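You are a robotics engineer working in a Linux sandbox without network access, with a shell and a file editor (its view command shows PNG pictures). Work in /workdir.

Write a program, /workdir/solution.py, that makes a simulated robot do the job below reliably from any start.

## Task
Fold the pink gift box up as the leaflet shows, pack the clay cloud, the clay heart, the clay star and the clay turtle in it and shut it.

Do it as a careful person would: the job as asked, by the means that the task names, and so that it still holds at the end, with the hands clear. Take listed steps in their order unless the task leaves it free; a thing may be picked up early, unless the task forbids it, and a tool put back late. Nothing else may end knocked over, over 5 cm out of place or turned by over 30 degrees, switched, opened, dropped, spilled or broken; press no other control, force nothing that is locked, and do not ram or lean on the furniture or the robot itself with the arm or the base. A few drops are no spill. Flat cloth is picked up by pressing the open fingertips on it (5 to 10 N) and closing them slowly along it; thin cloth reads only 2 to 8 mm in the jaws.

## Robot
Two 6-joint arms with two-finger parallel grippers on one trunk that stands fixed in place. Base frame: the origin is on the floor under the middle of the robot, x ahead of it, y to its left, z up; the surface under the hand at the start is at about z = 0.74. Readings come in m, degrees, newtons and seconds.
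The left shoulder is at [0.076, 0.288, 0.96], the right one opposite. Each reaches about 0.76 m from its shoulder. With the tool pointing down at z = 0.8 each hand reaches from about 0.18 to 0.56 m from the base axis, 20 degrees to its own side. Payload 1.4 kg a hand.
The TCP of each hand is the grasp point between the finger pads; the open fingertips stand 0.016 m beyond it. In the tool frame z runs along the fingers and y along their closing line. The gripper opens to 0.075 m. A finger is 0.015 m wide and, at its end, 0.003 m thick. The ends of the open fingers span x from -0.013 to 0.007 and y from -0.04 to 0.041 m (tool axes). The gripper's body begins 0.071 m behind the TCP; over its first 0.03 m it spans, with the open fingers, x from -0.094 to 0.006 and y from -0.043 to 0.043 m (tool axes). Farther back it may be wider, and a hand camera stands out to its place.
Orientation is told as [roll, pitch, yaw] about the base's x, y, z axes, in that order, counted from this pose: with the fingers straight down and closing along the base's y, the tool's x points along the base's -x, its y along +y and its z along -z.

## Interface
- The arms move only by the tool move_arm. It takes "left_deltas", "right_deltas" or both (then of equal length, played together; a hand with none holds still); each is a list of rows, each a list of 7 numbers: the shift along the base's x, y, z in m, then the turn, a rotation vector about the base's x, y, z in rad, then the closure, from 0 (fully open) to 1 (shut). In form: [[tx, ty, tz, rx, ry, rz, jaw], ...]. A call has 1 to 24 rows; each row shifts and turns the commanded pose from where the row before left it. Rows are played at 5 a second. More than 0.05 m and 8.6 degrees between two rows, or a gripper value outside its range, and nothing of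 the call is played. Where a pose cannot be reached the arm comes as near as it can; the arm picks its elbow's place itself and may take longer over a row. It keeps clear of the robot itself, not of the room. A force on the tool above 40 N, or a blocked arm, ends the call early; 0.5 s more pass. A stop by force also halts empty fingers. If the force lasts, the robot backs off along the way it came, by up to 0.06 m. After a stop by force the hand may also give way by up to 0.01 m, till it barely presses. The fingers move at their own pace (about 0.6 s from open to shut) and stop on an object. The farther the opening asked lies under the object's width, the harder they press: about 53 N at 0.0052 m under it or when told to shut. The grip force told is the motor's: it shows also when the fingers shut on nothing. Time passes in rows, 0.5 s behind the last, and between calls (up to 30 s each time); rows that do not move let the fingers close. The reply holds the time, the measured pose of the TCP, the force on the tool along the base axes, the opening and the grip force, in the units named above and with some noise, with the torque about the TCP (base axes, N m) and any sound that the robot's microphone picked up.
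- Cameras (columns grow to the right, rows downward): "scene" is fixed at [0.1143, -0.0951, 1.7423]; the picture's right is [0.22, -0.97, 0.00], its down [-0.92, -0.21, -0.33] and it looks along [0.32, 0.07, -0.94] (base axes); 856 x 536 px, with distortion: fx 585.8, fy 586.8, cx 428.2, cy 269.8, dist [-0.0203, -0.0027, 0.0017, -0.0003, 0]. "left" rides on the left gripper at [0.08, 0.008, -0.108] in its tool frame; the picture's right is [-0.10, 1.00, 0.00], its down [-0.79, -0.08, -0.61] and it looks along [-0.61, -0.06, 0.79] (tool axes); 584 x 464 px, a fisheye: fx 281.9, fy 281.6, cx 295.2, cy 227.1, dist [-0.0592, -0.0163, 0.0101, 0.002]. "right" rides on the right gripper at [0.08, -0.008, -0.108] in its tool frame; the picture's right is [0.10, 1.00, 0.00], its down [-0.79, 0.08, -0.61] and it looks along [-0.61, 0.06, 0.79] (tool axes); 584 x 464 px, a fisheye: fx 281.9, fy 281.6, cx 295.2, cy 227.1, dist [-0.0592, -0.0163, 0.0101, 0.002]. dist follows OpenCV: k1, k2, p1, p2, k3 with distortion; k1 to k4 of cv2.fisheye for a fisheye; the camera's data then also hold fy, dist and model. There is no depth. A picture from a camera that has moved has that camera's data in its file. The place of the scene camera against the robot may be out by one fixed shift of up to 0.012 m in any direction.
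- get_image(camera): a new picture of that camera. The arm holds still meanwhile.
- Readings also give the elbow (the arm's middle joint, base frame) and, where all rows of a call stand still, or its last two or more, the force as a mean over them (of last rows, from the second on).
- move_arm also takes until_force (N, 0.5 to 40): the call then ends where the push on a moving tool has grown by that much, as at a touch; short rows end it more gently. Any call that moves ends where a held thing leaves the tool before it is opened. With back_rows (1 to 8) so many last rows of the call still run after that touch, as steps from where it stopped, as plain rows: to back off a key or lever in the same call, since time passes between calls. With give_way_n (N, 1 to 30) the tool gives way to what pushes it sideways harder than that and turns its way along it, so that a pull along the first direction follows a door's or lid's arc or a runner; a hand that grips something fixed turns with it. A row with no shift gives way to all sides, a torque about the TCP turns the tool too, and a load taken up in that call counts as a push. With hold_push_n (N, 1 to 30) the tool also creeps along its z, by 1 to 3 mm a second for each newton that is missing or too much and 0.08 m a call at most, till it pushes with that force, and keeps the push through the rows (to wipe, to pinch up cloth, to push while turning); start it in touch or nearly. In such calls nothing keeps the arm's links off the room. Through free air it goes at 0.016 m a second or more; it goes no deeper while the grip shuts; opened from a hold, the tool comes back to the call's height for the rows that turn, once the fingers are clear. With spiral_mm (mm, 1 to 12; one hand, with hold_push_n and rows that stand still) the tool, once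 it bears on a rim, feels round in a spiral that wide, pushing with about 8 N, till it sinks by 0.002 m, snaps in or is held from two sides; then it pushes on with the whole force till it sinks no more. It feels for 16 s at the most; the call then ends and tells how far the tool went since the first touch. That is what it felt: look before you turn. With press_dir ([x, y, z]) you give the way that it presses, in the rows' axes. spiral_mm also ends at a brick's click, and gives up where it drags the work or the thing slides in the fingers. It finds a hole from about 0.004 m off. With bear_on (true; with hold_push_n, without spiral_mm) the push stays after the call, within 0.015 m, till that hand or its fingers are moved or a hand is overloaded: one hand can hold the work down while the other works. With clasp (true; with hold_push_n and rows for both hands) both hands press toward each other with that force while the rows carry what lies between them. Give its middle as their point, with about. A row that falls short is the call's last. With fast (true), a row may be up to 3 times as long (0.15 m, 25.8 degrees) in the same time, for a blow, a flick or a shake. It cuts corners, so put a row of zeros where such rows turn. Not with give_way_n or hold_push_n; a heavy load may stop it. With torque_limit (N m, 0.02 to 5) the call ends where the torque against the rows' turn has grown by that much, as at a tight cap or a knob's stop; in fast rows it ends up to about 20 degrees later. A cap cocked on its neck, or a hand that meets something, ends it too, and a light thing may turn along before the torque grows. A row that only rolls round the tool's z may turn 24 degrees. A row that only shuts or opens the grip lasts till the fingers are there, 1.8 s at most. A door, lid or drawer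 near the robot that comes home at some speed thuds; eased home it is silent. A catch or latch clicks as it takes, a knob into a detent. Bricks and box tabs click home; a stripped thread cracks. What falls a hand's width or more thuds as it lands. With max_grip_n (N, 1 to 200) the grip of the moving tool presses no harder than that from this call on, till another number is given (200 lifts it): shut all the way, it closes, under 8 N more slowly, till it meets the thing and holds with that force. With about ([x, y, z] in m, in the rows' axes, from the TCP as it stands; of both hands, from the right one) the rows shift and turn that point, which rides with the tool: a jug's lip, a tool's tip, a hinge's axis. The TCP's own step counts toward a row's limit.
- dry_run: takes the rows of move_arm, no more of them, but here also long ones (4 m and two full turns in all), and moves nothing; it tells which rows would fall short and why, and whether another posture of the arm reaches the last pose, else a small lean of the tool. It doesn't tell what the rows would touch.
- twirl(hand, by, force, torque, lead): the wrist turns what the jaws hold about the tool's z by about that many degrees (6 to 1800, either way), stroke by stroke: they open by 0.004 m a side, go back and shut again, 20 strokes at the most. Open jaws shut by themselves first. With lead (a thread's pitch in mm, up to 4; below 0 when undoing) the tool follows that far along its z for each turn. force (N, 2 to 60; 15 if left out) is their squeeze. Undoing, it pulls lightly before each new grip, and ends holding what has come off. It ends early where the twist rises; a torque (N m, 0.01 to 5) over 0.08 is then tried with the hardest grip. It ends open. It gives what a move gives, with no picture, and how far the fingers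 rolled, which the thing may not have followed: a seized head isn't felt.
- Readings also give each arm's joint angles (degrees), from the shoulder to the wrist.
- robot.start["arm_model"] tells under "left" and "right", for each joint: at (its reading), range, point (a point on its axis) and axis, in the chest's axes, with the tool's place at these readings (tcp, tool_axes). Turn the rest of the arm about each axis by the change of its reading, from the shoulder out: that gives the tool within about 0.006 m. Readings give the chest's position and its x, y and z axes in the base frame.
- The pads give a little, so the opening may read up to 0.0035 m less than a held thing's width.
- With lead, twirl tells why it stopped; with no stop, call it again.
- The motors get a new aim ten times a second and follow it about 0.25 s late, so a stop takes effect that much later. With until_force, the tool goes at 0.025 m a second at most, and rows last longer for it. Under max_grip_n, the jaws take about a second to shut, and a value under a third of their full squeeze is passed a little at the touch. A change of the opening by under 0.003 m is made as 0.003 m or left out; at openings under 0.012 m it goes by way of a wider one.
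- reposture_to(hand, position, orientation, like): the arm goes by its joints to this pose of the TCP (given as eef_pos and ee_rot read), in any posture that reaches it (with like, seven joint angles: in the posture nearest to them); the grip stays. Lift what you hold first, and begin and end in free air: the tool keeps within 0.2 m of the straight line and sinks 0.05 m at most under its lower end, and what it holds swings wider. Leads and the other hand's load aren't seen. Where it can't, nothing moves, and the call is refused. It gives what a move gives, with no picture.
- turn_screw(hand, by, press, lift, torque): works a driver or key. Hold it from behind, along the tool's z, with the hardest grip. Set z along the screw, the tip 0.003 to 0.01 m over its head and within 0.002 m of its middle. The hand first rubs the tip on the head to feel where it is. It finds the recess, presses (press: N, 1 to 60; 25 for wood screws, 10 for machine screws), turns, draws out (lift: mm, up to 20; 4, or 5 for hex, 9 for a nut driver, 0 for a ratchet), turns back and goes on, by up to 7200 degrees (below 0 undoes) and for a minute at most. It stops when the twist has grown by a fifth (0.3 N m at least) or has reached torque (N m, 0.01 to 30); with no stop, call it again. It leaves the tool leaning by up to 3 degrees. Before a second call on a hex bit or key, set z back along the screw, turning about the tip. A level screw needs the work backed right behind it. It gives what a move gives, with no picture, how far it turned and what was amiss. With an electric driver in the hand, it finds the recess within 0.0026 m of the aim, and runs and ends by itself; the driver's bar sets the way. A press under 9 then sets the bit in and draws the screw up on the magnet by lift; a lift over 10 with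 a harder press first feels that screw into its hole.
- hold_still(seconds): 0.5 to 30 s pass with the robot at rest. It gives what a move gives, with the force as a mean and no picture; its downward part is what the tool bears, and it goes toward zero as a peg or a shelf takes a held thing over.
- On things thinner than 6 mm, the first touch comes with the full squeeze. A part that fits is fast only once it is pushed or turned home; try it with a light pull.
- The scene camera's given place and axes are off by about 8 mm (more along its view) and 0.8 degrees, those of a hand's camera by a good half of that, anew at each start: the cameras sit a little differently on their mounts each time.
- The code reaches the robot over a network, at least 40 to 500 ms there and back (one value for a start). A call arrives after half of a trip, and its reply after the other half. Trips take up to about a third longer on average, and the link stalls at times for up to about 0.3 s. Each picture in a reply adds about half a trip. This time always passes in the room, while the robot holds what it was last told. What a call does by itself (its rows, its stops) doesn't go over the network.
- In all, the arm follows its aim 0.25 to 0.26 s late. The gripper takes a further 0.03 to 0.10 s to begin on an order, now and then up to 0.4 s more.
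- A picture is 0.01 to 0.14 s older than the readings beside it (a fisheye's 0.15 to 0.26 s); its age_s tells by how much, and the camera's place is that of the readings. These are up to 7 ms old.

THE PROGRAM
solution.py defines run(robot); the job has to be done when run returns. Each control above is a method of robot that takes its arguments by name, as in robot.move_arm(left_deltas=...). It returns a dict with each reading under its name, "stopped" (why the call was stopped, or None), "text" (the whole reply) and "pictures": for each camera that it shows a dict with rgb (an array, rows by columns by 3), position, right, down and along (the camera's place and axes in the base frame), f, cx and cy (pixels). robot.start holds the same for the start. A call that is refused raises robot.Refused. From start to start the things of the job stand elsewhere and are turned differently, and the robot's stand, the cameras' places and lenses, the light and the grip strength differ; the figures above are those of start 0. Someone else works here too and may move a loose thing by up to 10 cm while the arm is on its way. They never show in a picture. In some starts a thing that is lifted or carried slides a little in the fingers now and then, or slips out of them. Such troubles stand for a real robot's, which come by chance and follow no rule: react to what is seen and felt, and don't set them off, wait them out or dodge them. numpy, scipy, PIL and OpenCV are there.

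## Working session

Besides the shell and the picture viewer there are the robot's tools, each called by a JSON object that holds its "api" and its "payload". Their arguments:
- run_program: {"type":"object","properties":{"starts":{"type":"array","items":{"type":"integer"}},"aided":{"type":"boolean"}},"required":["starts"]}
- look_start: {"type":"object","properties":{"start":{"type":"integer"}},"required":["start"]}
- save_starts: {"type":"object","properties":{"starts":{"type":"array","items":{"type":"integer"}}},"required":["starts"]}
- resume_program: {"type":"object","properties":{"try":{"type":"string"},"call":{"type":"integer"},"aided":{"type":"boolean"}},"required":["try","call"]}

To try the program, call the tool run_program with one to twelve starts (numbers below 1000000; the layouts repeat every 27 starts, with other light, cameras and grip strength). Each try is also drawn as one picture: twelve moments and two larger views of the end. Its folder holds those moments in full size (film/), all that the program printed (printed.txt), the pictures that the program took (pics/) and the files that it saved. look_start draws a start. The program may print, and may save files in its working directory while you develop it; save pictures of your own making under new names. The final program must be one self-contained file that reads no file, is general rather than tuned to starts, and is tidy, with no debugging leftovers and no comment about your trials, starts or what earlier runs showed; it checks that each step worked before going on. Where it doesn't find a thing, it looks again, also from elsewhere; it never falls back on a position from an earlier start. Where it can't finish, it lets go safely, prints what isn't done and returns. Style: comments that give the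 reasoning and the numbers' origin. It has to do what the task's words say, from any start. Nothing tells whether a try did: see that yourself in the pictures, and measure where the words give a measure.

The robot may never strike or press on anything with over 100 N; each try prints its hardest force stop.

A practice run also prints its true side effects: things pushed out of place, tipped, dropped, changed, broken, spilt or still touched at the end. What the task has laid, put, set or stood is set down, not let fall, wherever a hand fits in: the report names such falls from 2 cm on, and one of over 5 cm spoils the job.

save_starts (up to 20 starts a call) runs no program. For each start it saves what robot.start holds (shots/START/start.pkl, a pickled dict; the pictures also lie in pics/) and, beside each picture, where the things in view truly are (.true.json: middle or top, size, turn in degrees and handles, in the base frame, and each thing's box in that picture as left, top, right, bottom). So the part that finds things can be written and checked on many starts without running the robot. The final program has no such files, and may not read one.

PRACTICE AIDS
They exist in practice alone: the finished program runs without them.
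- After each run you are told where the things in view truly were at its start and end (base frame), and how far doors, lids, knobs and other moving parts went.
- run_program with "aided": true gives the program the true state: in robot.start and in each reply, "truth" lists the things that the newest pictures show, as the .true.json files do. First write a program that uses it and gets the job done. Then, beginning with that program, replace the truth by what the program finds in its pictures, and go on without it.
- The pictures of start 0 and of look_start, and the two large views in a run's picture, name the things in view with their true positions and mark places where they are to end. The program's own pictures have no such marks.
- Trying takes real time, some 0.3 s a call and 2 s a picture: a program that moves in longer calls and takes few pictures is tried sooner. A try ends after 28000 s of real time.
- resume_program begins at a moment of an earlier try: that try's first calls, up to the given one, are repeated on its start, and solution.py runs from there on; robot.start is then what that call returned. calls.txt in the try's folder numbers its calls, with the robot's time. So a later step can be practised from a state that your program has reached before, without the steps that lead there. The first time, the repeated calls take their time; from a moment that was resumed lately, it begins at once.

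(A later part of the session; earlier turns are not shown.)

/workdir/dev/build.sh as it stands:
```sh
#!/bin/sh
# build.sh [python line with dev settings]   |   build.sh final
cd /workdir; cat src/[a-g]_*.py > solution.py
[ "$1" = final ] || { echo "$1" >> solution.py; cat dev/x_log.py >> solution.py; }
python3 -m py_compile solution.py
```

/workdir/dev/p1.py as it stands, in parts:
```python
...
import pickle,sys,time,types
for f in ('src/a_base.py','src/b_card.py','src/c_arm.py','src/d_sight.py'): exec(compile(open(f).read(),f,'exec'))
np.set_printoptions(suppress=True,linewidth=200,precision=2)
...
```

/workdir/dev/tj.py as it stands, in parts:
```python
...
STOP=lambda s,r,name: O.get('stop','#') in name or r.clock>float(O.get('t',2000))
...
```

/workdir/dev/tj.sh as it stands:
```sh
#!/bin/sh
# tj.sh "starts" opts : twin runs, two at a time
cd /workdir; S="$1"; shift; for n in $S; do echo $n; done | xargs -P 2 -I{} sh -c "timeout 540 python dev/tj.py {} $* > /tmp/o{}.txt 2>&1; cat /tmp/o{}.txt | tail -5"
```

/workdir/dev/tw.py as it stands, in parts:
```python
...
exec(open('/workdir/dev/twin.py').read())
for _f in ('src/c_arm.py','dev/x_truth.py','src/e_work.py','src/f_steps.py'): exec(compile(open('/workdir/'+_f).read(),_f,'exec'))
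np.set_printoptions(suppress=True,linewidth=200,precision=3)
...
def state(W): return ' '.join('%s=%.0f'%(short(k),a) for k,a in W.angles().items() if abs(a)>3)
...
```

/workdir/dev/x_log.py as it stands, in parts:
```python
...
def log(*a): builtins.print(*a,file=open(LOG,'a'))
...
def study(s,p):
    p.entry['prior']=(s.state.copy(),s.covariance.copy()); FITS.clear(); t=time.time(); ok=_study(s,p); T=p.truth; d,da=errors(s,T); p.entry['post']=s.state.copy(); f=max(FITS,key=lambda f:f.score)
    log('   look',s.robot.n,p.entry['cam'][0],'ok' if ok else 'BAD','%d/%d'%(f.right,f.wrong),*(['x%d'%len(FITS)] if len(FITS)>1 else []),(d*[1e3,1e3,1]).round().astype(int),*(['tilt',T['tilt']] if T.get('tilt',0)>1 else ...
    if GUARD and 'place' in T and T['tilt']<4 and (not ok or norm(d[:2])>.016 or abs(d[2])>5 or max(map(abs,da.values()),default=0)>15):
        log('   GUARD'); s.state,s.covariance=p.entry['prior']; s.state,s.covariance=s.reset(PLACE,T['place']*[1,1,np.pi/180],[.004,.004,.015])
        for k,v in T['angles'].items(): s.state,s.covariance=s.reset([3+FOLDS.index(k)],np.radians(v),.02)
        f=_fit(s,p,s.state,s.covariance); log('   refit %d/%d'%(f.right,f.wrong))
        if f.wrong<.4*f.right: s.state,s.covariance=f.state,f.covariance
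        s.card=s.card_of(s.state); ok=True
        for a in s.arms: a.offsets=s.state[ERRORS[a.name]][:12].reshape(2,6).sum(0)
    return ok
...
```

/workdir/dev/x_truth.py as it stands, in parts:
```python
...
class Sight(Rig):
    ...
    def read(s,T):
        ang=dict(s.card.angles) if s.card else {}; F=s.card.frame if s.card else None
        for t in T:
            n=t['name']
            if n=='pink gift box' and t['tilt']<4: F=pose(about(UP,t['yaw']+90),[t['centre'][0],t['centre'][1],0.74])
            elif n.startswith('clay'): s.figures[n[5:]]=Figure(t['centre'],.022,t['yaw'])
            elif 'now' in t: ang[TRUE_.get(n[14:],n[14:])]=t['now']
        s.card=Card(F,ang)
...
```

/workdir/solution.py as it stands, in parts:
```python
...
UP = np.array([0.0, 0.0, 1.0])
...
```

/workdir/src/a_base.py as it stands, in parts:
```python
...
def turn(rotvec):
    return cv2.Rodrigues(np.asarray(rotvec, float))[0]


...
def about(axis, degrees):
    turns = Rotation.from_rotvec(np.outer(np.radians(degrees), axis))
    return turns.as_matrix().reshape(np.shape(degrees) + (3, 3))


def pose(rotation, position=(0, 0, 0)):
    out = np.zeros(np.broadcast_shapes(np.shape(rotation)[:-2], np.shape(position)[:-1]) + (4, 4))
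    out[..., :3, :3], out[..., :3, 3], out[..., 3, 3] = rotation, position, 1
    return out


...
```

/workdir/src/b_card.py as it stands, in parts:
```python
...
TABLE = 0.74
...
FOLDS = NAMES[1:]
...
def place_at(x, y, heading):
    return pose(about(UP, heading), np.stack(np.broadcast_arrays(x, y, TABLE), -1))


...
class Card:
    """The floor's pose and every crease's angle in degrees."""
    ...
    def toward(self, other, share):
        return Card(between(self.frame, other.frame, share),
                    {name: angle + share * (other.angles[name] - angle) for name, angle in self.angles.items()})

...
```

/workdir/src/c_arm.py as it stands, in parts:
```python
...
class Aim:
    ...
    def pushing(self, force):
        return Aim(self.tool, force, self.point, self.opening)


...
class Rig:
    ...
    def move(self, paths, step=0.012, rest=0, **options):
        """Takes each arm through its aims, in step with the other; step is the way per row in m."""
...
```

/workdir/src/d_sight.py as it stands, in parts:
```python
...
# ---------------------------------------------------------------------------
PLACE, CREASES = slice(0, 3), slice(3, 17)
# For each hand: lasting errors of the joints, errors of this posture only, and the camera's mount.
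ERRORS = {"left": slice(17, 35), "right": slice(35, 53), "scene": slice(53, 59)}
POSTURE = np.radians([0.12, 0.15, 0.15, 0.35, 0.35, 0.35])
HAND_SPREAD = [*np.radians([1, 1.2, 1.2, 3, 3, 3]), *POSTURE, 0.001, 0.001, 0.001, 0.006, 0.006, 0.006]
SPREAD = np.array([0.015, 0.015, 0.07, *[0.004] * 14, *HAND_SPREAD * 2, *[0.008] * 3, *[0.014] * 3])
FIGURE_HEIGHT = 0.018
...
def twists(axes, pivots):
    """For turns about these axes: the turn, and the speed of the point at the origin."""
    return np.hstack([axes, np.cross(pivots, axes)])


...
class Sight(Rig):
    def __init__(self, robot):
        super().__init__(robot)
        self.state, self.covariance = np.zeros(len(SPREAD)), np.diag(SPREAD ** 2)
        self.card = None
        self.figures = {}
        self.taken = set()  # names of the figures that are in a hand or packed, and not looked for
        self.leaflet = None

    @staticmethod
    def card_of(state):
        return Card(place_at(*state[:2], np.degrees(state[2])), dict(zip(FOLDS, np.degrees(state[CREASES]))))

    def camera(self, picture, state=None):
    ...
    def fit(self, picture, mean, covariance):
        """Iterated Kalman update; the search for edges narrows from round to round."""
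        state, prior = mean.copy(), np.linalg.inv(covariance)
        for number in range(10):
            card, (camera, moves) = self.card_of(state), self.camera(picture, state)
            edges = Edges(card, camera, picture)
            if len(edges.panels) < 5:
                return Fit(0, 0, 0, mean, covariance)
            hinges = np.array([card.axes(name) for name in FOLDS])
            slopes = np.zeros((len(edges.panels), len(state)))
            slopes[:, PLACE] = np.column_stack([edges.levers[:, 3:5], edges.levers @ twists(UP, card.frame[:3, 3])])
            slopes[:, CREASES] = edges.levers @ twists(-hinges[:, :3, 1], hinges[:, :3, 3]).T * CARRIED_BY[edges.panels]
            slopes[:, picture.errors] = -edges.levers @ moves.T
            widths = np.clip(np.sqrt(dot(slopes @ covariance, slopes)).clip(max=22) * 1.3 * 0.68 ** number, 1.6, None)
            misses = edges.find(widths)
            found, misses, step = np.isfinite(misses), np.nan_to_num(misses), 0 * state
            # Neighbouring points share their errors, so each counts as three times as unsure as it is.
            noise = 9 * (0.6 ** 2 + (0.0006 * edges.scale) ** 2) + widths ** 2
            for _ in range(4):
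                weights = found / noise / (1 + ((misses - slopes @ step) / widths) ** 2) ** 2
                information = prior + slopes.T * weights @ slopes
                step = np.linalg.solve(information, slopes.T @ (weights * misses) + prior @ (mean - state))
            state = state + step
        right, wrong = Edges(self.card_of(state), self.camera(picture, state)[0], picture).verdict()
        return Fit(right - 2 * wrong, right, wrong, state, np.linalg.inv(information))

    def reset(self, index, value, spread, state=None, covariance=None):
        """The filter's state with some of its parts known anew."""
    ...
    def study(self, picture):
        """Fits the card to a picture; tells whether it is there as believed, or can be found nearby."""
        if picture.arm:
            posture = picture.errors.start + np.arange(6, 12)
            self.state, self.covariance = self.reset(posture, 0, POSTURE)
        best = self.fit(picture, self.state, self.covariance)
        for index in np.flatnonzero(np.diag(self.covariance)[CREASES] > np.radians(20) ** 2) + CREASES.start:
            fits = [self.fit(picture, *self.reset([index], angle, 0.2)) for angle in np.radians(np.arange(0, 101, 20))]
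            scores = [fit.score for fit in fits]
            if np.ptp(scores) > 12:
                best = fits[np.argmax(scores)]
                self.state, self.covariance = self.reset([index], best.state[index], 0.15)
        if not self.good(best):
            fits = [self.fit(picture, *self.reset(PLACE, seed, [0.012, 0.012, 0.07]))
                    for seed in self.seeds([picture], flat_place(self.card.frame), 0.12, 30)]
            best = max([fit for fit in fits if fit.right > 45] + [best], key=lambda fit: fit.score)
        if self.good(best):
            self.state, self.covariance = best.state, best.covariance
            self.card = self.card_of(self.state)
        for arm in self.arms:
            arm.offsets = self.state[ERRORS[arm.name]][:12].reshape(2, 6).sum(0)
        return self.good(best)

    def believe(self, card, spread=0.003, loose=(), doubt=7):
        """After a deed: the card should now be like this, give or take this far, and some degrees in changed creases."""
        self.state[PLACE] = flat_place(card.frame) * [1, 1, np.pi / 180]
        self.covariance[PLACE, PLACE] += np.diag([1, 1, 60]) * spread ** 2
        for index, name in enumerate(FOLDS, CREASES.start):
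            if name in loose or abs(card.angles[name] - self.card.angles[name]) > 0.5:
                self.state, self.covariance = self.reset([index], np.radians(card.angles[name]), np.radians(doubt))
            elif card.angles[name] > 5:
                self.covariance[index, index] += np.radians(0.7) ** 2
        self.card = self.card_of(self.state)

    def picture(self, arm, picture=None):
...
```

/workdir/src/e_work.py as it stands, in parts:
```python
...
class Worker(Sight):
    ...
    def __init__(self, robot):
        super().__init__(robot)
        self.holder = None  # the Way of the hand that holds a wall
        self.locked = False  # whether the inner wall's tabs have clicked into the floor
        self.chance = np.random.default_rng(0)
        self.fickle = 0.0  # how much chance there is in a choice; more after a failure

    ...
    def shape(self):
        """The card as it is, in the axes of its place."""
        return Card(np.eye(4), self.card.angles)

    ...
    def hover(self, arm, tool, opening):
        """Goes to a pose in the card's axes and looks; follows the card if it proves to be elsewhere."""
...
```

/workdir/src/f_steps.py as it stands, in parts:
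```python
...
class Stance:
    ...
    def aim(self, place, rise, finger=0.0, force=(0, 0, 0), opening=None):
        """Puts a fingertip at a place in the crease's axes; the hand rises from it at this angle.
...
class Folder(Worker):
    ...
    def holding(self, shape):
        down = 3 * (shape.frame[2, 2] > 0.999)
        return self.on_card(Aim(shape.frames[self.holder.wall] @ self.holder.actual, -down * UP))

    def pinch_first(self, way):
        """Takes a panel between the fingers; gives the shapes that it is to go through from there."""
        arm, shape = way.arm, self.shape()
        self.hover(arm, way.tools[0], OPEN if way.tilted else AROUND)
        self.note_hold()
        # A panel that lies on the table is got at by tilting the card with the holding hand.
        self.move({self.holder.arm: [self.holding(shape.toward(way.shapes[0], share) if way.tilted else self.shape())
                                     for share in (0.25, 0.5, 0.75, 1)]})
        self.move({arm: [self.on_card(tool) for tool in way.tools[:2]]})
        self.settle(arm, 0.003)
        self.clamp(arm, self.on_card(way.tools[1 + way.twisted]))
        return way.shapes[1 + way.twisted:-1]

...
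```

```bash
cd /workdir; python - <<'E'
p='src/d_sight.py'; s=open(p).read()
s=s.replace('''PLACE, CREASES = slice(0, 3), slice(3, 17)
''','''PLACE, CREASES = slice(0, 3), slice(3, 17)
TILT = slice(59, 62)  # a hand that holds the light card may lift and tip it a little
''')
s=s.replace("*[0.008] * 3, *[0.014] * 3])","*[0.008] * 3, *[0.014] * 3, *[1e-4] * 3])")
s=s.replace('''    def card_of(state):
        return Card(place_at(*state[:2], np.degrees(state[2])), dict(zip(FOLDS, np.degrees(state[CREASES]))))
''','''    def card_of(state, flat=False):
        height, *tilt = state[TILT] * (not flat)
        frame = pose(turn([*tilt, 0]) @ about(UP, np.degrees(state[2])), [*state[:2], TABLE + height])
        return Card(frame, dict(zip(FOLDS, np.degrees(state[CREASES]))))
''')
s=s.replace('''            slopes[:, PLACE] = np.column_stack([edges.levers[:, 3:5], edges.levers @ twists(UP, card.frame[:3, 3])])
''','''            shifts, turns = edges.levers[:, 3:], edges.levers @ twists(np.eye(3), card.frame[:3, 3]).T
            slopes[:, PLACE] = np.column_stack([shifts[:, :2], turns[:, 2]])
            slopes[:, TILT] = np.column_stack([shifts[:, 2], turns[:, :2]])
''')
s=s.replace('''        best = self.fit(picture, self.state, self.covariance)
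        for index''','''        self.state, self.covariance = self.reset(TILT, 0, [0.005, 0.05, 0.05] if self.holder else 1e-4)
        best = self.fit(picture, self.state, self.covariance)
        for index''')
s=s.replace('''            self.state, self.covariance = best.state, best.covariance
            self.card = self.card_of(self.state)
''','''            self.state, self.covariance = best.state, best.covariance
            self.card = self.card_of(self.state, flat=True)
''')
s=s.replace('''                self.covariance[index, index] += np.radians(0.7) ** 2
        self.card = self.card_of(self.state)
''','''                self.covariance[index, index] += np.radians(0.7) ** 2
        self.card = self.card_of(self.state, flat=True)
''')
s=s.replace('''        self.leaflet = None

''','''        self.leaflet = None
        self.holder = None  # how a hand holds the card by a wall, if one does

''')
open(p,'w').write(s)
p='src/e_work.py'; s=open(p).read()
s=s.replace('''        self.holder = None  # the Way of the hand that holds a wall
''','')
open(p,'w').write(s)
p='src/f_steps.py'; s=open(p).read()
s=s.replace('''        arm, shape = way.arm, self.shape()
        self.hover(''','''        arm, shape = way.arm, self.shape()
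        self.move({self.holder.arm: self.holder.arm.aim.pushing(-3 * UP)})
        self.hover(''')
s=s.replace('''        self.move({self.holder.arm: [self.holding(shape.toward(way.shapes[0], share) if way.tilted else self.shape())
                                     for share in (0.25, 0.5, 0.75, 1)]})
''','''        if way.tilted:
            self.move({self.holder.arm: [self.holding(shape.toward(way.shapes[0], share)) for share in (0.25, 0.5, 0.75, 1)]})
''')
open(p,'w').write(s)
p='dev/x_log.py'; s=open(p).read()
s=s.replace("s.card=s.card_of(s.state); ok=True","s.card=s.card_of(s.state,True); ok=True")
s=s.replace("p.entry['prior']=(s.state.copy(),s.covariance.copy());","p.entry['prior']=(s.state.copy(),s.covariance.copy()); p.entry['held']=bool(s.holder);")
open(p,'w').write(s)
E
cat /tmp/tw19/log.txt | cut -c1-170 | grep -v "look.*ok" | grep -v "figs\|state" | head -70
```

```text
STEP 0 t=0 finding the things
  survey [-1.  0.  0.] leaflet [0.56 0.14 0.52 0.57] left_end 0.41 [[-0.1, 0.1, 0.2, -0.3, 0.4, -0.4], [0.2, -0.2, 0.2, 0.4, -0.5, 0.1]]
STEP 41 t=62 putting the cloud aside
STEP 54 t=80 putting the turtle aside
STEP 69 t=109 putting the star aside
STEP 84 t=137 raising the first side
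   plan  left [ 0.35  0.02 -3.01] score 0.74 (None, 0.06) 0.6s
   plan  left [  0.35   0.04 -12.9 ] score 0.93 None 0.0s
STEP 113 t=200 raising the right side
   plan right side right [ 0.39  0.02 -2.9 ] score 0.92 ('left side', 0) 0.2s
   plan  right [ 0.39 -0.06  8.54] score 0.61 None 0.0s
STEP 131 t=241 folding 4 ears
   plan left front ear left [ 0.45 -0.1  28.54] score 0.89 ('right side', 0) 0.7s
   plan left back ear left [ 0.39 -0.08 18.54] score 0.78 ('right side', 0.15) 0.7s
   plan right front ear right [  0.45  -0.06 -41.46] score 0.71 ('left side', 0.15) 0.8s
   plan right back ear right [  0.39  -0.06 -21.46] score 0.76 ('left side', 0.15) 0.8s
   look 152 l BAD 105/55 x4 [ 3 -7  0] tilt 5 lfe=81+4
Trouble in folding 4 ears: the card does not look as it should
   at 152 [('<lambda>', 201), ('ears', 269), ('crease', 226), ('look', 287)]
   look 167 r BAD 151/29 x4 [0 1 0] 
STEP 171 t=313 folding 3 ears
   plan left back ear left [ 0.41 -0.1  26.74] score 0.79 ('right side', 0.15) 0.8s
   plan right front ear right [  0.45  -0.06 -43.26] score 0.68 ('left side', 0.15) 1.0s
   plan right back ear right [  0.43  -0.1  -33.26] score 0.70 ('left side', 0.15) 1.3s
STEP 195 t=353 folding 2 ears
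   plan right front ear right [  0.45  -0.09 -44.53] score 0.67 ('left side', 0.15) 1.0s
   plan right back ear right [  0.39  -0.05 -24.53] score 0.71 ('left side', 0.15) 1.2s
STEP 230 t=414 folding 1 ears
   plan right front ear right [  0.44  -0.04 -42.  ] score 0.75 ('left side', 0.15) 1.0s
STEP 257 t=467 raising the front
   plan front left [  0.4   -0.06 -51.19] score 0.48 ('right side', 0.15) 1.0s
STEP 283 t=520 rolling the front over
   plan  left [  0.43  -0.07 -61.72] score 0.77 (None, 0.06) 5.9s
   !! 339 {'heard': 'click, click'}
STEP 353 t=603 raising the back
   plan flap right [  0.43  -0.05 -61.32] score 0.79 ('front', 0.15) 0.6s
   look 364 r BAD 53/11 x4 [ 7 -1  0] tilt 3 ls=90+4
Trouble in raising the back: the card does not look as it should
   at 364 [('back', 340), ('crease', 220), ('pinch_first', 202), ('hover', 266), ('look', 287)]
STEP 380 t=651 raising the back
   plan flap right [  0.43  -0.03 -60.88] score 0.71 ('front', 0.15) 0.7s
   look 390 r BAD 54/29 x4 [ 0 -6 -1] tilt 4 front=90-4 lfe=89-5 rfe=89-5
Trouble in raising the back: the card does not look as it should
   at 390 [('back', 340), ('crease', 220), ('pinch_first', 202), ('hover', 266), ('look', 287)]
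STEP 406 t=697 raising the back
   plan flap right [  0.43  -0.02 -60.04] score 0.69 ('front', 0.15) 0.7s
   look 415 r BAD 52/32 x4 [ 2 -4 -1] tilt 5 front=90-5 rim=89-6 lfe=89-5 rfe=89-5
Trouble in raising the back: the card does not look as it should
   at 415 [('back', 340), ('crease', 220), ('pinch_first', 202), ('hover', 266), ('look', 287)]
STEP 431 t=741 raising the back
   plan flap right [  0.43  -0.   -78.45] score 0.49 ('front', 0.15) 0.7s
   look 449 r BAD 46/40 x4 [-2 -4  0] tilt 4 rim=89-9 lfe=89-5 rfe=89-5
Trouble in raising the back: the card does not look as it should
   at 449 [('back', 340), ('crease', 220), ('pinch_first', 202), ('hover', 266), ('look', 287)]
STEP 465 t=800 raising the back
   plan flap right [  0.43   0.11 -77.94] score 0.58 ('front', 0.15) 0.6s
   look 475 r BAD 79/20 x4 [ 1 -4  0] tilt 4 front=90-4 rim=89-12 lfe=89-6 rfe=89-5
Trouble in raising the back: the card does not look as it should
   at 475 [('back', 340), ('crease', 220), ('pinch_first', 202), ('hover', 266), ('look', 287)]
STEP 491 t=845 raising the back
Not done: raising the back, and what follows it.
wall 179 peak 27 {'front': 90.4, 'rim': 89.0, 'inner': 91.0, 'back': 0.0, 'lid': -0.0, 'flap': 0.0, 'left side': 89.8, 'left front ear': 89.6, 'left back ear': 89.7, 'lef
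```

```bash
cd /workdir; dev/build.sh "GUARD=True"; (nohup dev/tj.sh "19 5 11 14 22 26" > /tmp/tj.out 2>&1 &)
```

```text
(no output)
```

{"api": "run_program", "payload": {"starts": [0,5,11,14,22,26], "aided": true}}

```text
start 0: the program ran to its end; ended at 452 s after 223 calls; force stops 0; side effects: charm cloud was dropped, not set down; clay cloud was let fall 19 cm into its place; picture: runs/038_start0/film.png
truly, at the start (base frame, m): pink gift box middle [0.353, -0.079, 0.741], turned -87.0 degrees; clay cloud middle [0.467, 0.232, 0.749], turned -117.0 degrees; pink gift box inside top [0.354, -0.079, 0.743], turned -87.0 degrees; clay heart middle [0.505, 0.09, 0.749], turned -57.0 degrees; clay star middle [0.49, -0.348, 0.749], turned -131.0 degrees; clay turtle middle [0.666, -0.236, 0.749], turned 84.0 degrees; pink gift box left side middle [0.348, 0.023, 0.741], turned to -0.0 degrees (shut 90.0, open 0.0); pink gift box right side middle [0.357, -0.181, 0.741], turned to -0.0 degrees (shut 90.0, open 0.0); pink gift box right front ear middle [0.25, -0.186, 0.741], turned to -0.0 degrees (shut 90.0, open 0.0); pink gift box left front ear middle [0.241, 0.018, 0.741], turned to -0.0 degrees (shut 90.0, open 0.0); pink gift box left back ear middle [0.455, 0.028, 0.741], turned to 0.0 degrees (shut 90.0, open 0.0); pink gift box right back ear middle [0.464, -0.176, 0.741], turned to 0.0 degrees (shut 90.0, open 0.0); pink gift box front wall middle [0.245, -0.084, 0.741], turned to -0.0 degrees (shut 90.0, open 0.0); pink gift box wall top middle [0.217, -0.085, 0.741], turned to -0.0 degrees (shut 90.0, open 0.0); pink gift box inner wall middle [0.188, -0.087, 0.741], turned to 0.0 degrees (shut 90.0, open 0.0); pink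 gift box back wall middle [0.46, -0.074, 0.741], turned to -0.0 degrees (shut 90.0, open 0.0)
truly, at the end (base frame, m): pink gift box middle [0.353, -0.079, 0.741], turned -87.0 degrees; clay cloud middle [0.204, 0.406, 0.748], turned -176.0 degrees; pink gift box inside top [0.354, -0.079, 0.743], turned -87.0 degrees; clay heart middle [0.273, 0.412, 0.749], turned 33.0 degrees; clay star middle [0.551, -0.382, 0.749], turned -100.0 degrees; clay turtle middle [0.349, 0.413, 0.749], turned 92.0 degrees; pink gift box right front ear middle [0.25, -0.186, 0.741], turned to -0.0 degrees (shut 90.0, open 0.0); pink gift box right side middle [0.357, -0.181, 0.741], turned to -0.0 degrees (shut 90.0, open 0.0); pink gift box right back ear middle [0.464, -0.176, 0.741], turned to 0.0 degrees (shut 90.0, open 0.0); pink gift box front wall middle [0.245, -0.084, 0.741], turned to -0.0 degrees (shut 90.0, open 0.0); pink gift box wall top middle [0.217, -0.085, 0.741], turned to -0.0 degrees (shut 90.0, open 0.0); pink gift box inner wall middle [0.188, -0.087, 0.741], turned to 0.0 degrees (shut 90.0, open 0.0); pink gift box back wall middle [0.46, -0.074, 0.741], turned to -0.0 degrees (shut 90.0, open 0.0); pink gift box left front ear middle [0.241, 0.018, 0.741], turned to -0.0 degrees (shut 90.0, open 0.0); pink gift box left side middle [0.348, 0.023, 0.741], turned to -0.0 degrees (shut 90.0, open 0.0); pink gift box right lid wing middle [0.569, -0.161, 0.741], turned to 0.0 degrees (shut 90.0, open 0.0)
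truly, parts that move: pink gift box left side turns from 90 (shut) to 0 (open) degrees: -0 at the start, -0 to -0 on the way, -0 at the end; pink gift box right side turns from 90 (shut) to 0 (open) degrees: -0 at the start, -0 to -0 on the way, -0 at the end; pink gift box right front ear turns from 90 (shut) to 0 (open) degrees: -0 at the start, -0 to -0 on the way, -0 at the end; pink gift box left front ear turns from 90 (shut) to 0 (open) degrees: -0 at the start, -0 to -0 on the way, -0 at the end; pink gift box left back ear turns from 90 (shut) to 0 (open) degrees: 0 at the start, 0 to 0 on the way, 0 at the end; pink gift box right back ear turns from 90 (shut) to 0 (open) degrees: 0 at the start, 0 to 0 on the way, 0 at the end; pink gift box front wall turns from 90 (shut) to 0 (open) degrees: -0 at the start, -0 to -0 on the way, -0 at the end; pink gift box wall top turns from 90 (shut) to 0 (open) degrees: -0 at the start, -0 to -0 on the way, -0 at the end
Trouble in putting the cloud aside: stopped in row 10 (left hand): the arm was blocked (forearm on something outside); the command
Trouble in putting the star aside: the star is not in the right hand
Trouble in putting the star aside: the star is not in the right hand
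Trouble in putting the star aside: the star is not in the right hand
Trouble in putting the star aside: the star is not in the right hand
Trouble in putting the star aside: the star is not in the right hand
Not done: putting the star aside, and what follows it.

start 5: the program ran to its end; ended at 352 s after 190 calls; force stops 0; side effects: none; picture: runs/038_start5/film.png
truly, at the start (base frame, m): pink gift box middle [0.371, 0.045, 0.741], turned -103.0 degrees; clay cloud middle [0.484, 0.327, 0.749], turned 79.0 degrees; pink gift box inside top [0.373, 0.045, 0.743], turned -103.0 degrees; clay heart middle [0.391, 0.229, 0.749], turned -161.0 degrees; clay star middle [0.471, -0.209, 0.749], turned 44.0 degrees; clay turtle middle [0.549, -0.179, 0.749], turned 47.0 degrees; pink gift box right side middle [0.347, -0.054, 0.741], turned to -0.0 degrees (shut 90.0, open 0.0); pink gift box left side middle [0.394, 0.144, 0.741], turned to -0.0 degrees (shut 90.0, open 0.0); pink gift box left front ear middle [0.29, 0.169, 0.741], turned to -0.0 degrees (shut 90.0, open 0.0); pink gift box right front ear middle [0.243, -0.029, 0.741], turned to -0.0 degrees (shut 90.0, open 0.0); pink gift box right back ear middle [0.451, -0.079, 0.741], turned to 0.0 degrees (shut 90.0, open 0.0); pink gift box front wall middle [0.267, 0.07, 0.741], turned to -0.0 degrees (shut 90.0, open 0.0); pink gift box wall top middle [0.238, 0.076, 0.741], turned to -0.0 degrees (shut 90.0, open 0.0); pink gift box left back ear middle [0.498, 0.12, 0.741], turned to 0.0 degrees (shut 90.0, open 0.0); pink gift box inner wall middle [0.211, 0.083, 0.741], turned to 0.0 degrees (shut 90.0, open 0.0); pink gift box back wall middle [0.475, 0.02, 0.741], turned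 to -0.0 degrees (shut 90.0, open 0.0)
truly, at the end (base frame, m): pink gift box middle [0.371, 0.045, 0.741], turned -103.0 degrees; clay cloud middle [0.484, 0.327, 0.749], turned 79.0 degrees; pink gift box inside top [0.373, 0.045, 0.743], turned -103.0 degrees; clay heart middle [0.258, 0.419, 0.749], turned -144.0 degrees; clay star middle [0.648, -0.186, 0.749], turned -173.0 degrees; clay turtle middle [0.264, 0.302, 0.749], turned 143.0 degrees; pink gift box left front ear middle [0.29, 0.169, 0.741], turned to -0.0 degrees (shut 90.0, open 0.0); pink gift box left side middle [0.394, 0.144, 0.741], turned to -0.0 degrees (shut 90.0, open 0.0); pink gift box inner wall middle [0.211, 0.083, 0.741], turned to 0.0 degrees (shut 90.0, open 0.0); pink gift box wall top middle [0.238, 0.076, 0.741], turned to -0.0 degrees (shut 90.0, open 0.0); pink gift box front wall middle [0.267, 0.07, 0.741], turned to -0.0 degrees (shut 90.0, open 0.0); pink gift box right side middle [0.347, -0.054, 0.741], turned to -0.0 degrees (shut 90.0, open 0.0); pink gift box right front ear middle [0.243, -0.029, 0.741], turned to -0.0 degrees (shut 90.0, open 0.0); pink gift box right back ear middle [0.451, -0.079, 0.741], turned to 0.0 degrees (shut 90.0, open 0.0); pink gift box left back ear middle [0.498, 0.12, 0.741], turned to 0.0 degrees (shut 90.0, open 0.0)
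truly, parts that move: pink gift box right side turns from 90 (shut) to 0 (open) degrees: -0 at the start, -0 to -0 on the way, -0 at the end; pink gift box left side turns from 90 (shut) to 0 (open) degrees: -0 at the start, -0 to -0 on the way, -0 at the end; pink gift box left front ear turns from 90 (shut) to 0 (open) degrees: -0 at the start, -0 to -0 on the way, -0 at the end; pink gift box right front ear turns from 90 (shut) to 0 (open) degrees: -0 at the start, -0 to -0 on the way, -0 at the end; pink gift box right back ear turns from 90 (shut) to 0 (open) degrees: 0 at the start, 0 to 0 on the way, 0 at the end; pink gift box front wall turns from 90 (shut) to 0 (open) degrees: -0 at the start, -0 to -0 on the way, -0 at the end; pink gift box wall top turns from 90 (shut) to 0 (open) degrees: -0 at the start, -0 to -0 on the way, -0 at the end; pink gift box left back ear turns from 90 (shut) to 0 (open) degrees: 0 at the start, 0 to 0 on the way, 0 at the end
Trouble in putting the star aside: the star is not in the right hand
Trouble in putting the star aside: the star is not in the right hand
Trouble in putting the star aside: the star is not in the right hand
Trouble in putting the star aside: the star is not in the right hand
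Trouble in putting the star aside: the star is not in the right hand
Not done: putting the star aside, and what follows it.

start 11: the program ran to its end; ended at 359 s after 184 calls; force stops 0; side effects: clay heart was let fall 3 cm into its place; picture: runs/038_start11/film.png
truly, at the start (base frame, m): pink gift box middle [0.322, -0.081, 0.741], turned -82.0 degrees; clay cloud middle [0.437, 0.138, 0.749], turned -151.0 degrees; pink gift box inside top [0.324, -0.08, 0.743], turned -82.0 degrees; clay heart middle [0.405, 0.301, 0.749], turned 158.0 degrees; clay star middle [0.625, -0.194, 0.749], turned 111.0 degrees; clay turtle middle [0.697, -0.259, 0.749], turned 144.0 degrees; pink gift box right side middle [0.337, -0.182, 0.741], turned to -0.0 degrees (shut 90.0, open 0.0); pink gift box right back ear middle [0.442, -0.166, 0.741], turned to 0.0 degrees (shut 90.0, open 0.0); pink gift box right front ear middle [0.23, -0.197, 0.741], turned to -0.0 degrees (shut 90.0, open 0.0); pink gift box left side middle [0.307, 0.02, 0.741], turned to -0.0 degrees (shut 90.0, open 0.0); pink gift box back wall middle [0.428, -0.065, 0.741], turned to -0.0 degrees (shut 90.0, open 0.0); pink gift box left front ear middle [0.201, 0.005, 0.741], turned to -0.0 degrees (shut 90.0, open 0.0); pink gift box front wall middle [0.216, -0.096, 0.741], turned to -0.0 degrees (shut 90.0, open 0.0); pink gift box wall top middle [0.187, -0.1, 0.741], turned to -0.0 degrees (shut 90.0, open 0.0); pink gift box left back ear middle [0.413, 0.036, 0.741], turned to 0.0 degrees (shut 90.0, open 0.0); pink gift box right lid wing middle [0.546, -0.141, 0.741], turned to 0.0 degrees (shut 90.0, open 0.0)
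truly, at the end (base frame, m): pink gift box middle [0.322, -0.081, 0.741], turned -82.0 degrees; clay cloud middle [0.249, 0.419, 0.749], turned -136.0 degrees; pink gift box inside top [0.324, -0.08, 0.743], turned -82.0 degrees; clay heart middle [0.357, 0.408, 0.749], turned 176.0 degrees; clay star middle [0.729, -0.203, 0.749], turned -75.0 degrees; clay turtle middle [0.697, -0.259, 0.749], turned 144.0 degrees; pink gift box right front ear middle [0.23, -0.197, 0.741], turned to -0.0 degrees (shut 90.0, open 0.0); pink gift box right side middle [0.337, -0.182, 0.741], turned to -0.0 degrees (shut 90.0, open 0.0); pink gift box front wall middle [0.216, -0.096, 0.741], turned to -0.0 degrees (shut 90.0, open 0.0); pink gift box wall top middle [0.187, -0.1, 0.741], turned to -0.0 degrees (shut 90.0, open 0.0); pink gift box inner wall middle [0.159, -0.104, 0.741], turned to 0.0 degrees (shut 90.0, open 0.0); pink gift box right back ear middle [0.442, -0.166, 0.741], turned to 0.0 degrees (shut 90.0, open 0.0); pink gift box back wall middle [0.428, -0.065, 0.741], turned to -0.0 degrees (shut 90.0, open 0.0); pink gift box left side middle [0.307, 0.02, 0.741], turned to -0.0 degrees (shut 90.0, open 0.0); pink gift box left front ear middle [0.201, 0.005, 0.741], turned to -0.0 degrees (shut 90.0, open 0.0); pink gift box right lid wing middle [0.546, -0.141, 0.741], turned to 0.0 degrees (shut 90.0, open 0.0)
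truly, parts that move: pink gift box right side turns from 90 (shut) to 0 (open) degrees: -0 at the start, -0 to -0 on the way, -0 at the end; pink gift box right back ear turns from 90 (shut) to 0 (open) degrees: 0 at the start, 0 to 0 on the way, 0 at the end; pink gift box right front ear turns from 90 (shut) to 0 (open) degrees: -0 at the start, -0 to -0 on the way, -0 at the end; pink gift box left side turns from 90 (shut) to 0 (open) degrees: -0 at the start, -0 to -0 on the way, -0 at the end; pink gift box back wall turns from 90 (shut) to 0 (open) degrees: -0 at the start, -0 to -0 on the way, -0 at the end; pink gift box left front ear turns from 90 (shut) to 0 (open) degrees: -0 at the start, -0 to -0 on the way, -0 at the end; pink gift box front wall turns from 90 (shut) to 0 (open) degrees: -0 at the start, -0 to -0 on the way, -0 at the end; pink gift box wall top turns from 90 (shut) to 0 (open) degrees: -0 at the start, -0 to -0 on the way, -0 at the end
Trouble in putting the heart aside: stopped in row 7 (left hand): the held thing left the tool; the commanded pose is now the meas
Trouble in putting the star aside: the star is not in the right hand
Trouble in putting the star aside: the star is not in the right hand
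Trouble in putting the star aside: the star is not in the right hand
Trouble in putting the star aside: the star is not in the right hand
Trouble in putting the star aside: the star is not in the right hand
Not done: putting the star aside, and what follows it.

start 14: the program ran to its end; ended at 232 s after 134 calls; force stops 0; side effects: charm heart was dropped, not set down; picture: runs/038_start14/film.png
truly, at the start (base frame, m): pink gift box middle [0.396, -0.045, 0.741], turned -121.0 degrees; clay cloud middle [0.522, 0.106, 0.749], turned 26.0 degrees; pink gift box inside top [0.398, -0.046, 0.743], turned -121.0 degrees; clay heart middle [0.409, 0.23, 0.749], turned 1.0 degrees; clay star middle [0.632, -0.314, 0.749], turned 129.0 degrees; clay turtle middle [0.765, -0.162, 0.749], turned -39.0 degrees; pink gift box left front ear middle [0.357, 0.098, 0.741], turned to -0.0 degrees (shut 90.0, open 0.0); pink gift box right side middle [0.344, -0.132, 0.741], turned to -0.0 degrees (shut 90.0, open 0.0); pink gift box right front ear middle [0.252, -0.076, 0.741], turned to -0.0 degrees (shut 90.0, open 0.0); pink gift box inner wall middle [0.256, 0.04, 0.741], turned to 0.0 degrees (shut 90.0, open 0.0); pink gift box wall top middle [0.28, 0.026, 0.741], turned to -0.0 degrees (shut 90.0, open 0.0); pink gift box front wall middle [0.305, 0.011, 0.741], turned to -0.0 degrees (shut 90.0, open 0.0); pink gift box right back ear middle [0.435, -0.187, 0.741], turned to 0.0 degrees (shut 90.0, open 0.0); pink gift box left side middle [0.449, 0.042, 0.741], turned to -0.0 degrees (shut 90.0, open 0.0); pink gift box back wall middle [0.488, -0.101, 0.741], turned to -0.0 degrees (shut 90.0, open 0.0); pink gift box right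 lid wing middle [0.531, -0.234, 0.741], turned to 0.0 degrees (shut 90.0, open 0.0)
truly, at the end (base frame, m): pink gift box middle [0.396, -0.045, 0.741], turned -121.0 degrees; clay cloud middle [0.301, 0.391, 0.749], turned 102.0 degrees; pink gift box inside top [0.398, -0.046, 0.743], turned -121.0 degrees; clay heart middle [0.527, 0.367, 0.749], turned 58.0 degrees; clay star middle [0.632, -0.314, 0.749], turned 129.0 degrees; clay turtle middle [0.765, -0.162, 0.749], turned -39.0 degrees; pink gift box right side middle [0.344, -0.132, 0.741], turned to -0.0 degrees (shut 90.0, open 0.0); pink gift box right back ear middle [0.435, -0.187, 0.741], turned to 0.0 degrees (shut 90.0, open 0.0); pink gift box left front ear middle [0.357, 0.098, 0.741], turned to -0.0 degrees (shut 90.0, open 0.0); pink gift box right front ear middle [0.252, -0.076, 0.741], turned to -0.0 degrees (shut 90.0, open 0.0); pink gift box inner wall middle [0.256, 0.04, 0.741], turned to 0.0 degrees (shut 90.0, open 0.0); pink gift box right lid wing middle [0.531, -0.234, 0.741], turned to 0.0 degrees (shut 90.0, open 0.0); pink gift box wall top middle [0.28, 0.026, 0.741], turned to -0.0 degrees (shut 90.0, open 0.0); pink gift box front wall middle [0.305, 0.011, 0.741], turned to -0.0 degrees (shut 90.0, open 0.0); pink gift box left side middle [0.449, 0.042, 0.741], turned to -0.0 degrees (shut 90.0, open 0.0); pink gift box back wall middle [0.488, -0.101, 0.741], turned to -0.0 degrees (shut 90.0, open 0.0)
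truly, parts that move: pink gift box left front ear turns from 90 (shut) to 0 (open) degrees: -0 at the start, -0 to -0 on the way, -0 at the end; pink gift box right side turns from 90 (shut) to 0 (open) degrees: -0 at the start, -0 to -0 on the way, -0 at the end; pink gift box right front ear turns from 90 (shut) to 0 (open) degrees: -0 at the start, -0 to -0 on the way, -0 at the end; pink gift box inner wall turns from 90 (shut) to 0 (open) degrees: 0 at the start, 0 to 0 on the way, 0 at the end; pink gift box wall top turns from 90 (shut) to 0 (open) degrees: -0 at the start, -0 to -0 on the way, -0 at the end; pink gift box front wall turns from 90 (shut) to 0 (open) degrees: -0 at the start, -0 to -0 on the way, -0 at the end; pink gift box right back ear turns from 90 (shut) to 0 (open) degrees: 0 at the start, 0 to 0 on the way, 0 at the end; pink gift box left side turns from 90 (shut) to 0 (open) degrees: -0 at the start, -0 to -0 on the way, -0 at the end
Trouble in putting the heart aside: stopped in row 10 (left hand): the arm was blocked; the commanded pose is now the measured one
Trouble in putting the turtle aside: no way to carry the turtle
Trouble in putting the turtle aside: no way to carry the turtle
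Trouble in putting the turtle aside: no way to carry the turtle
Trouble in putting the turtle aside: no way to carry the turtle
Trouble in putting the turtle aside: no way to carry the turtle
Not done: putting the turtle aside, and what follows it.

start 22: the program ran to its end; ended at 392 s after 213 calls; force stops 0; side effects: charm cloud was dropped, not set down; clay cloud was let fall 19 cm into its place; picture: runs/038_start22/film.png
truly, at the start (base frame, m): pink gift box middle [0.452, -0.051, 0.741], turned -117.0 degrees; clay cloud middle [0.514, 0.162, 0.749], turned -30.0 degrees; pink gift box inside top [0.453, -0.051, 0.743], turned -117.0 degrees; clay heart middle [0.502, 0.307, 0.749], turned -28.0 degrees; clay star middle [0.645, -0.326, 0.749], turned 1.0 degrees; clay turtle middle [0.478, -0.332, 0.749], turned -115.0 degrees; pink gift box inner wall middle [0.305, 0.024, 0.741], turned to 0.0 degrees (shut 90.0, open 0.0); pink gift box right side middle [0.406, -0.142, 0.741], turned to -0.0 degrees (shut 90.0, open 0.0); pink gift box wall top middle [0.33, 0.011, 0.741], turned to -0.0 degrees (shut 90.0, open 0.0); pink gift box right front ear middle [0.31, -0.093, 0.741], turned to -0.0 degrees (shut 90.0, open 0.0); pink gift box front wall middle [0.356, -0.002, 0.741], turned to -0.0 degrees (shut 90.0, open 0.0); pink gift box left front ear middle [0.402, 0.089, 0.741], turned to -0.0 degrees (shut 90.0, open 0.0); pink gift box right back ear middle [0.501, -0.19, 0.741], turned to 0.0 degrees (shut 90.0, open 0.0); pink gift box back wall middle [0.548, -0.099, 0.741], turned to -0.0 degrees (shut 90.0, open 0.0); pink gift box left side middle [0.498, 0.041, 0.741], turned to -0.0 degrees (shut 90.0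, open 0.0); pink gift box right lid wing middle [0.6, -0.228, 0.741], turned to 0.0 degrees (shut 90.0, open 0.0)
truly, at the end (base frame, m): pink gift box middle [0.452, -0.051, 0.741], turned -117.0 degrees; clay cloud middle [0.202, 0.405, 0.748], turned -69.0 degrees; pink gift box inside top [0.453, -0.051, 0.743], turned -117.0 degrees; clay heart middle [0.502, 0.307, 0.749], turned -28.0 degrees; clay star middle [0.708, -0.341, 0.749], turned 74.0 degrees; clay turtle middle [0.495, -0.341, 0.749], turned -131.0 degrees; pink gift box right side middle [0.406, -0.142, 0.741], turned to -0.0 degrees (shut 90.0, open 0.0); pink gift box right front ear middle [0.31, -0.093, 0.741], turned to -0.0 degrees (shut 90.0, open 0.0); pink gift box right back ear middle [0.501, -0.19, 0.741], turned to 0.0 degrees (shut 90.0, open 0.0); pink gift box left front ear middle [0.402, 0.089, 0.741], turned to -0.0 degrees (shut 90.0, open 0.0); pink gift box inner wall middle [0.305, 0.024, 0.741], turned to 0.0 degrees (shut 90.0, open 0.0); pink gift box wall top middle [0.33, 0.011, 0.741], turned to -0.0 degrees (shut 90.0, open 0.0); pink gift box right lid wing middle [0.6, -0.228, 0.741], turned to 0.0 degrees (shut 90.0, open 0.0); pink gift box front wall middle [0.356, -0.002, 0.741], turned to -0.0 degrees (shut 90.0, open 0.0); pink gift box back wall middle [0.548, -0.099, 0.741], turned to -0.0 degrees (shut 90.0, open 0.0)
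truly, parts that move: pink gift box inner wall turns from 90 (shut) to 0 (open) degrees: 0 at the start, 0 to 0 on the way, 0 at the end; pink gift box right side turns from 90 (shut) to 0 (open) degrees: -0 at the start, -0 to -0 on the way, -0 at the end; pink gift box wall top turns from 90 (shut) to 0 (open) degrees: -0 at the start, -0 to -0 on the way, -0 at the end; pink gift box right front ear turns from 90 (shut) to 0 (open) degrees: -0 at the start, -0 to -0 on the way, -0 at the end; pink gift box front wall turns from 90 (shut) to 0 (open) degrees: -0 at the start, -0 to -0 on the way, -0 at the end; pink gift box left front ear turns from 90 (shut) to 0 (open) degrees: -0 at the start, -0 to -0 on the way, -0 at the end; pink gift box right back ear turns from 90 (shut) to 0 (open) degrees: 0 at the start, 0 to 0 on the way, 0 at the end; pink gift box back wall turns from 90 (shut) to 0 (open) degrees: -0 at the start, -0 to -0 on the way, -0 at the end
Trouble in putting the cloud aside: stopped in row 13 (left hand): the arm was blocked; the commanded pose is now the measured one
Trouble in putting the cloud aside: stopped in row 5 (left hand): the arm was blocked (forearm on something outside); the commande
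Trouble in putting the star aside: the star is not in the right hand
Trouble in putting the star aside: stopped in row 4 (right hand): the held thing left the tool; the commanded pose is now the meas
Trouble in putting the turtle aside: the turtle is not in the right hand
Trouble in putting the star aside: the star is not in the right hand
Trouble in putting the star aside: stopped in row 3 (right hand): the held thing left the tool; the commanded pose is now the meas
Trouble in putting the star aside: the star is not in the right hand
Not done: putting the star aside, and what follows it.

start 26: the program ran to its end; ended at 498 s after 287 calls; force stops 0; side effects: none; picture: runs/038_start26/film.png
truly, at the start (base frame, m): pink gift box middle [0.341, -0.169, 0.741], turned -85.0 degrees; clay cloud middle [0.344, 0.032, 0.749], turned 142.0 degrees; pink gift box inside top [0.343, -0.169, 0.743], turned -85.0 degrees; clay heart middle [0.407, 0.123, 0.749], turned 57.0 degrees; clay star middle [0.391, -0.394, 0.749], turned -97.0 degrees; clay turtle middle [0.704, -0.396, 0.749], turned -169.0 degrees; pink gift box right side middle [0.35, -0.271, 0.741], turned to -0.0 degrees (shut 90.0, open 0.0); pink gift box right front ear middle [0.243, -0.28, 0.741], turned to -0.0 degrees (shut 90.0, open 0.0); pink gift box left side middle [0.333, -0.067, 0.741], turned to -0.0 degrees (shut 90.0, open 0.0); pink gift box left front ear middle [0.225, -0.077, 0.741], turned to -0.0 degrees (shut 90.0, open 0.0); pink gift box right back ear middle [0.456, -0.262, 0.741], turned to 0.0 degrees (shut 90.0, open 0.0); pink gift box front wall middle [0.234, -0.178, 0.741], turned to -0.0 degrees (shut 90.0, open 0.0); pink gift box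 wall top middle [0.206, -0.181, 0.741], turned to -0.0 degrees (shut 90.0, open 0.0); pink gift box left back ear middle [0.439, -0.059, 0.741], turned to 0.0 degrees (shut 90.0, open 0.0); pink gift box inner wall middle [0.177, -0.183, 0.741], turned to 0.0 degrees (shut 90.0, open 0.0); pink gift box back wall middle [0.448, -0.16, 0.741], turned to -0.0 degrees (shut 90.0, open 0.0)
truly, at the end (base frame, m): pink gift box middle [0.341, -0.169, 0.741], turned -85.0 degrees; clay cloud middle [0.412, 0.362, 0.749], turned 95.0 degrees; pink gift box inside top [0.343, -0.169, 0.743], turned -85.0 degrees; clay heart middle [0.297, 0.291, 0.749], turned -152.0 degrees; clay star middle [0.277, 0.366, 0.749], turned 110.0 degrees; clay turtle middle [0.373, 0.285, 0.749], turned -108.0 degrees; pink gift box right front ear middle [0.243, -0.28, 0.741], turned to -0.0 degrees (shut 90.0, open 0.0); pink gift box right side middle [0.35, -0.271, 0.741], turned to -0.0 degrees (shut 90.0, open 0.0); pink gift box wall top middle [0.206, -0.181, 0.741], turned to -0.0 degrees (shut 90.0, open 0.0); pink gift box front wall middle [0.234, -0.178, 0.741], turned to -0.0 degrees (shut 90.0, open 0.0); pink gift box inner wall middle [0.177, -0.183, 0.741], turned to 0.0 degrees (shut 90.0, open 0.0); pink gift box right back ear middle [0.456, -0.262, 0.741], turned to 0.0 degrees (shut 90.0, open 0.0); pink gift box left front ear middle [0.225, -0.077, 0.741], turned to -0.0 degrees (shut 90.0, open 0.0); pink gift box back wall middle [0.448, -0.16, 0.741], turned to -0.0 degrees (shut 90.0, open 0.0); pink gift box left side middle [0.333, -0.067, 0.741], turned to -0.0 degrees (shut 90.0, open 0.0); pink gift box right lid wing middle [0.561, -0.242, 0.741], turned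 to 0.0 degrees (shut 90.0, open 0.0)
truly, parts that move: pink gift box right side turns from 90 (shut) to 0 (open) degrees: -0 at the start, -0 to -0 on the way, -0 at the end; pink gift box right front ear turns from 90 (shut) to 0 (open) degrees: -0 at the start, -0 to -0 on the way, -0 at the end; pink gift box left side turns from 90 (shut) to 0 (open) degrees: -0 at the start, -0 to -0 on the way, -0 at the end; pink gift box left front ear turns from 90 (shut) to 0 (open) degrees: -0 at the start, -0 to -0 on the way, -0 at the end; pink gift box right back ear turns from 90 (shut) to 0 (open) degrees: 0 at the start, 0 to 0 on the way, 0 at the end; pink gift box front wall turns from 90 (shut) to 0 (open) degrees: -0 at the start, -0 to -0 on the way, -0 at the end; pink gift box wall top turns from 90 (shut) to 0 (open) degrees: -0 at the start, -0 to -0 on the way, -0 at the end; pink gift box left back ear turns from 90 (shut) to 0 (open) degrees: 0 at the start, 0 to 0 on the way, 0 at the end
Trouble in putting the heart aside: stopped in row 13 (left hand): the arm was blocked; the commanded pose is now the measured one
Trouble in putting the star aside: the star is not in the right hand
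Trouble in putting the star aside: the star is not in the right hand
Trouble in raising the first side: the card is not where it was seen
Trouble in raising the first side: the card is not where it was seen
Trouble in raising the first side: the card is not where it was seen
Trouble in raising the first side: the card is not where it was seen
Trouble in raising the first side: the card is not where it was seen
Not done: raising the first side, and what follows it.
```

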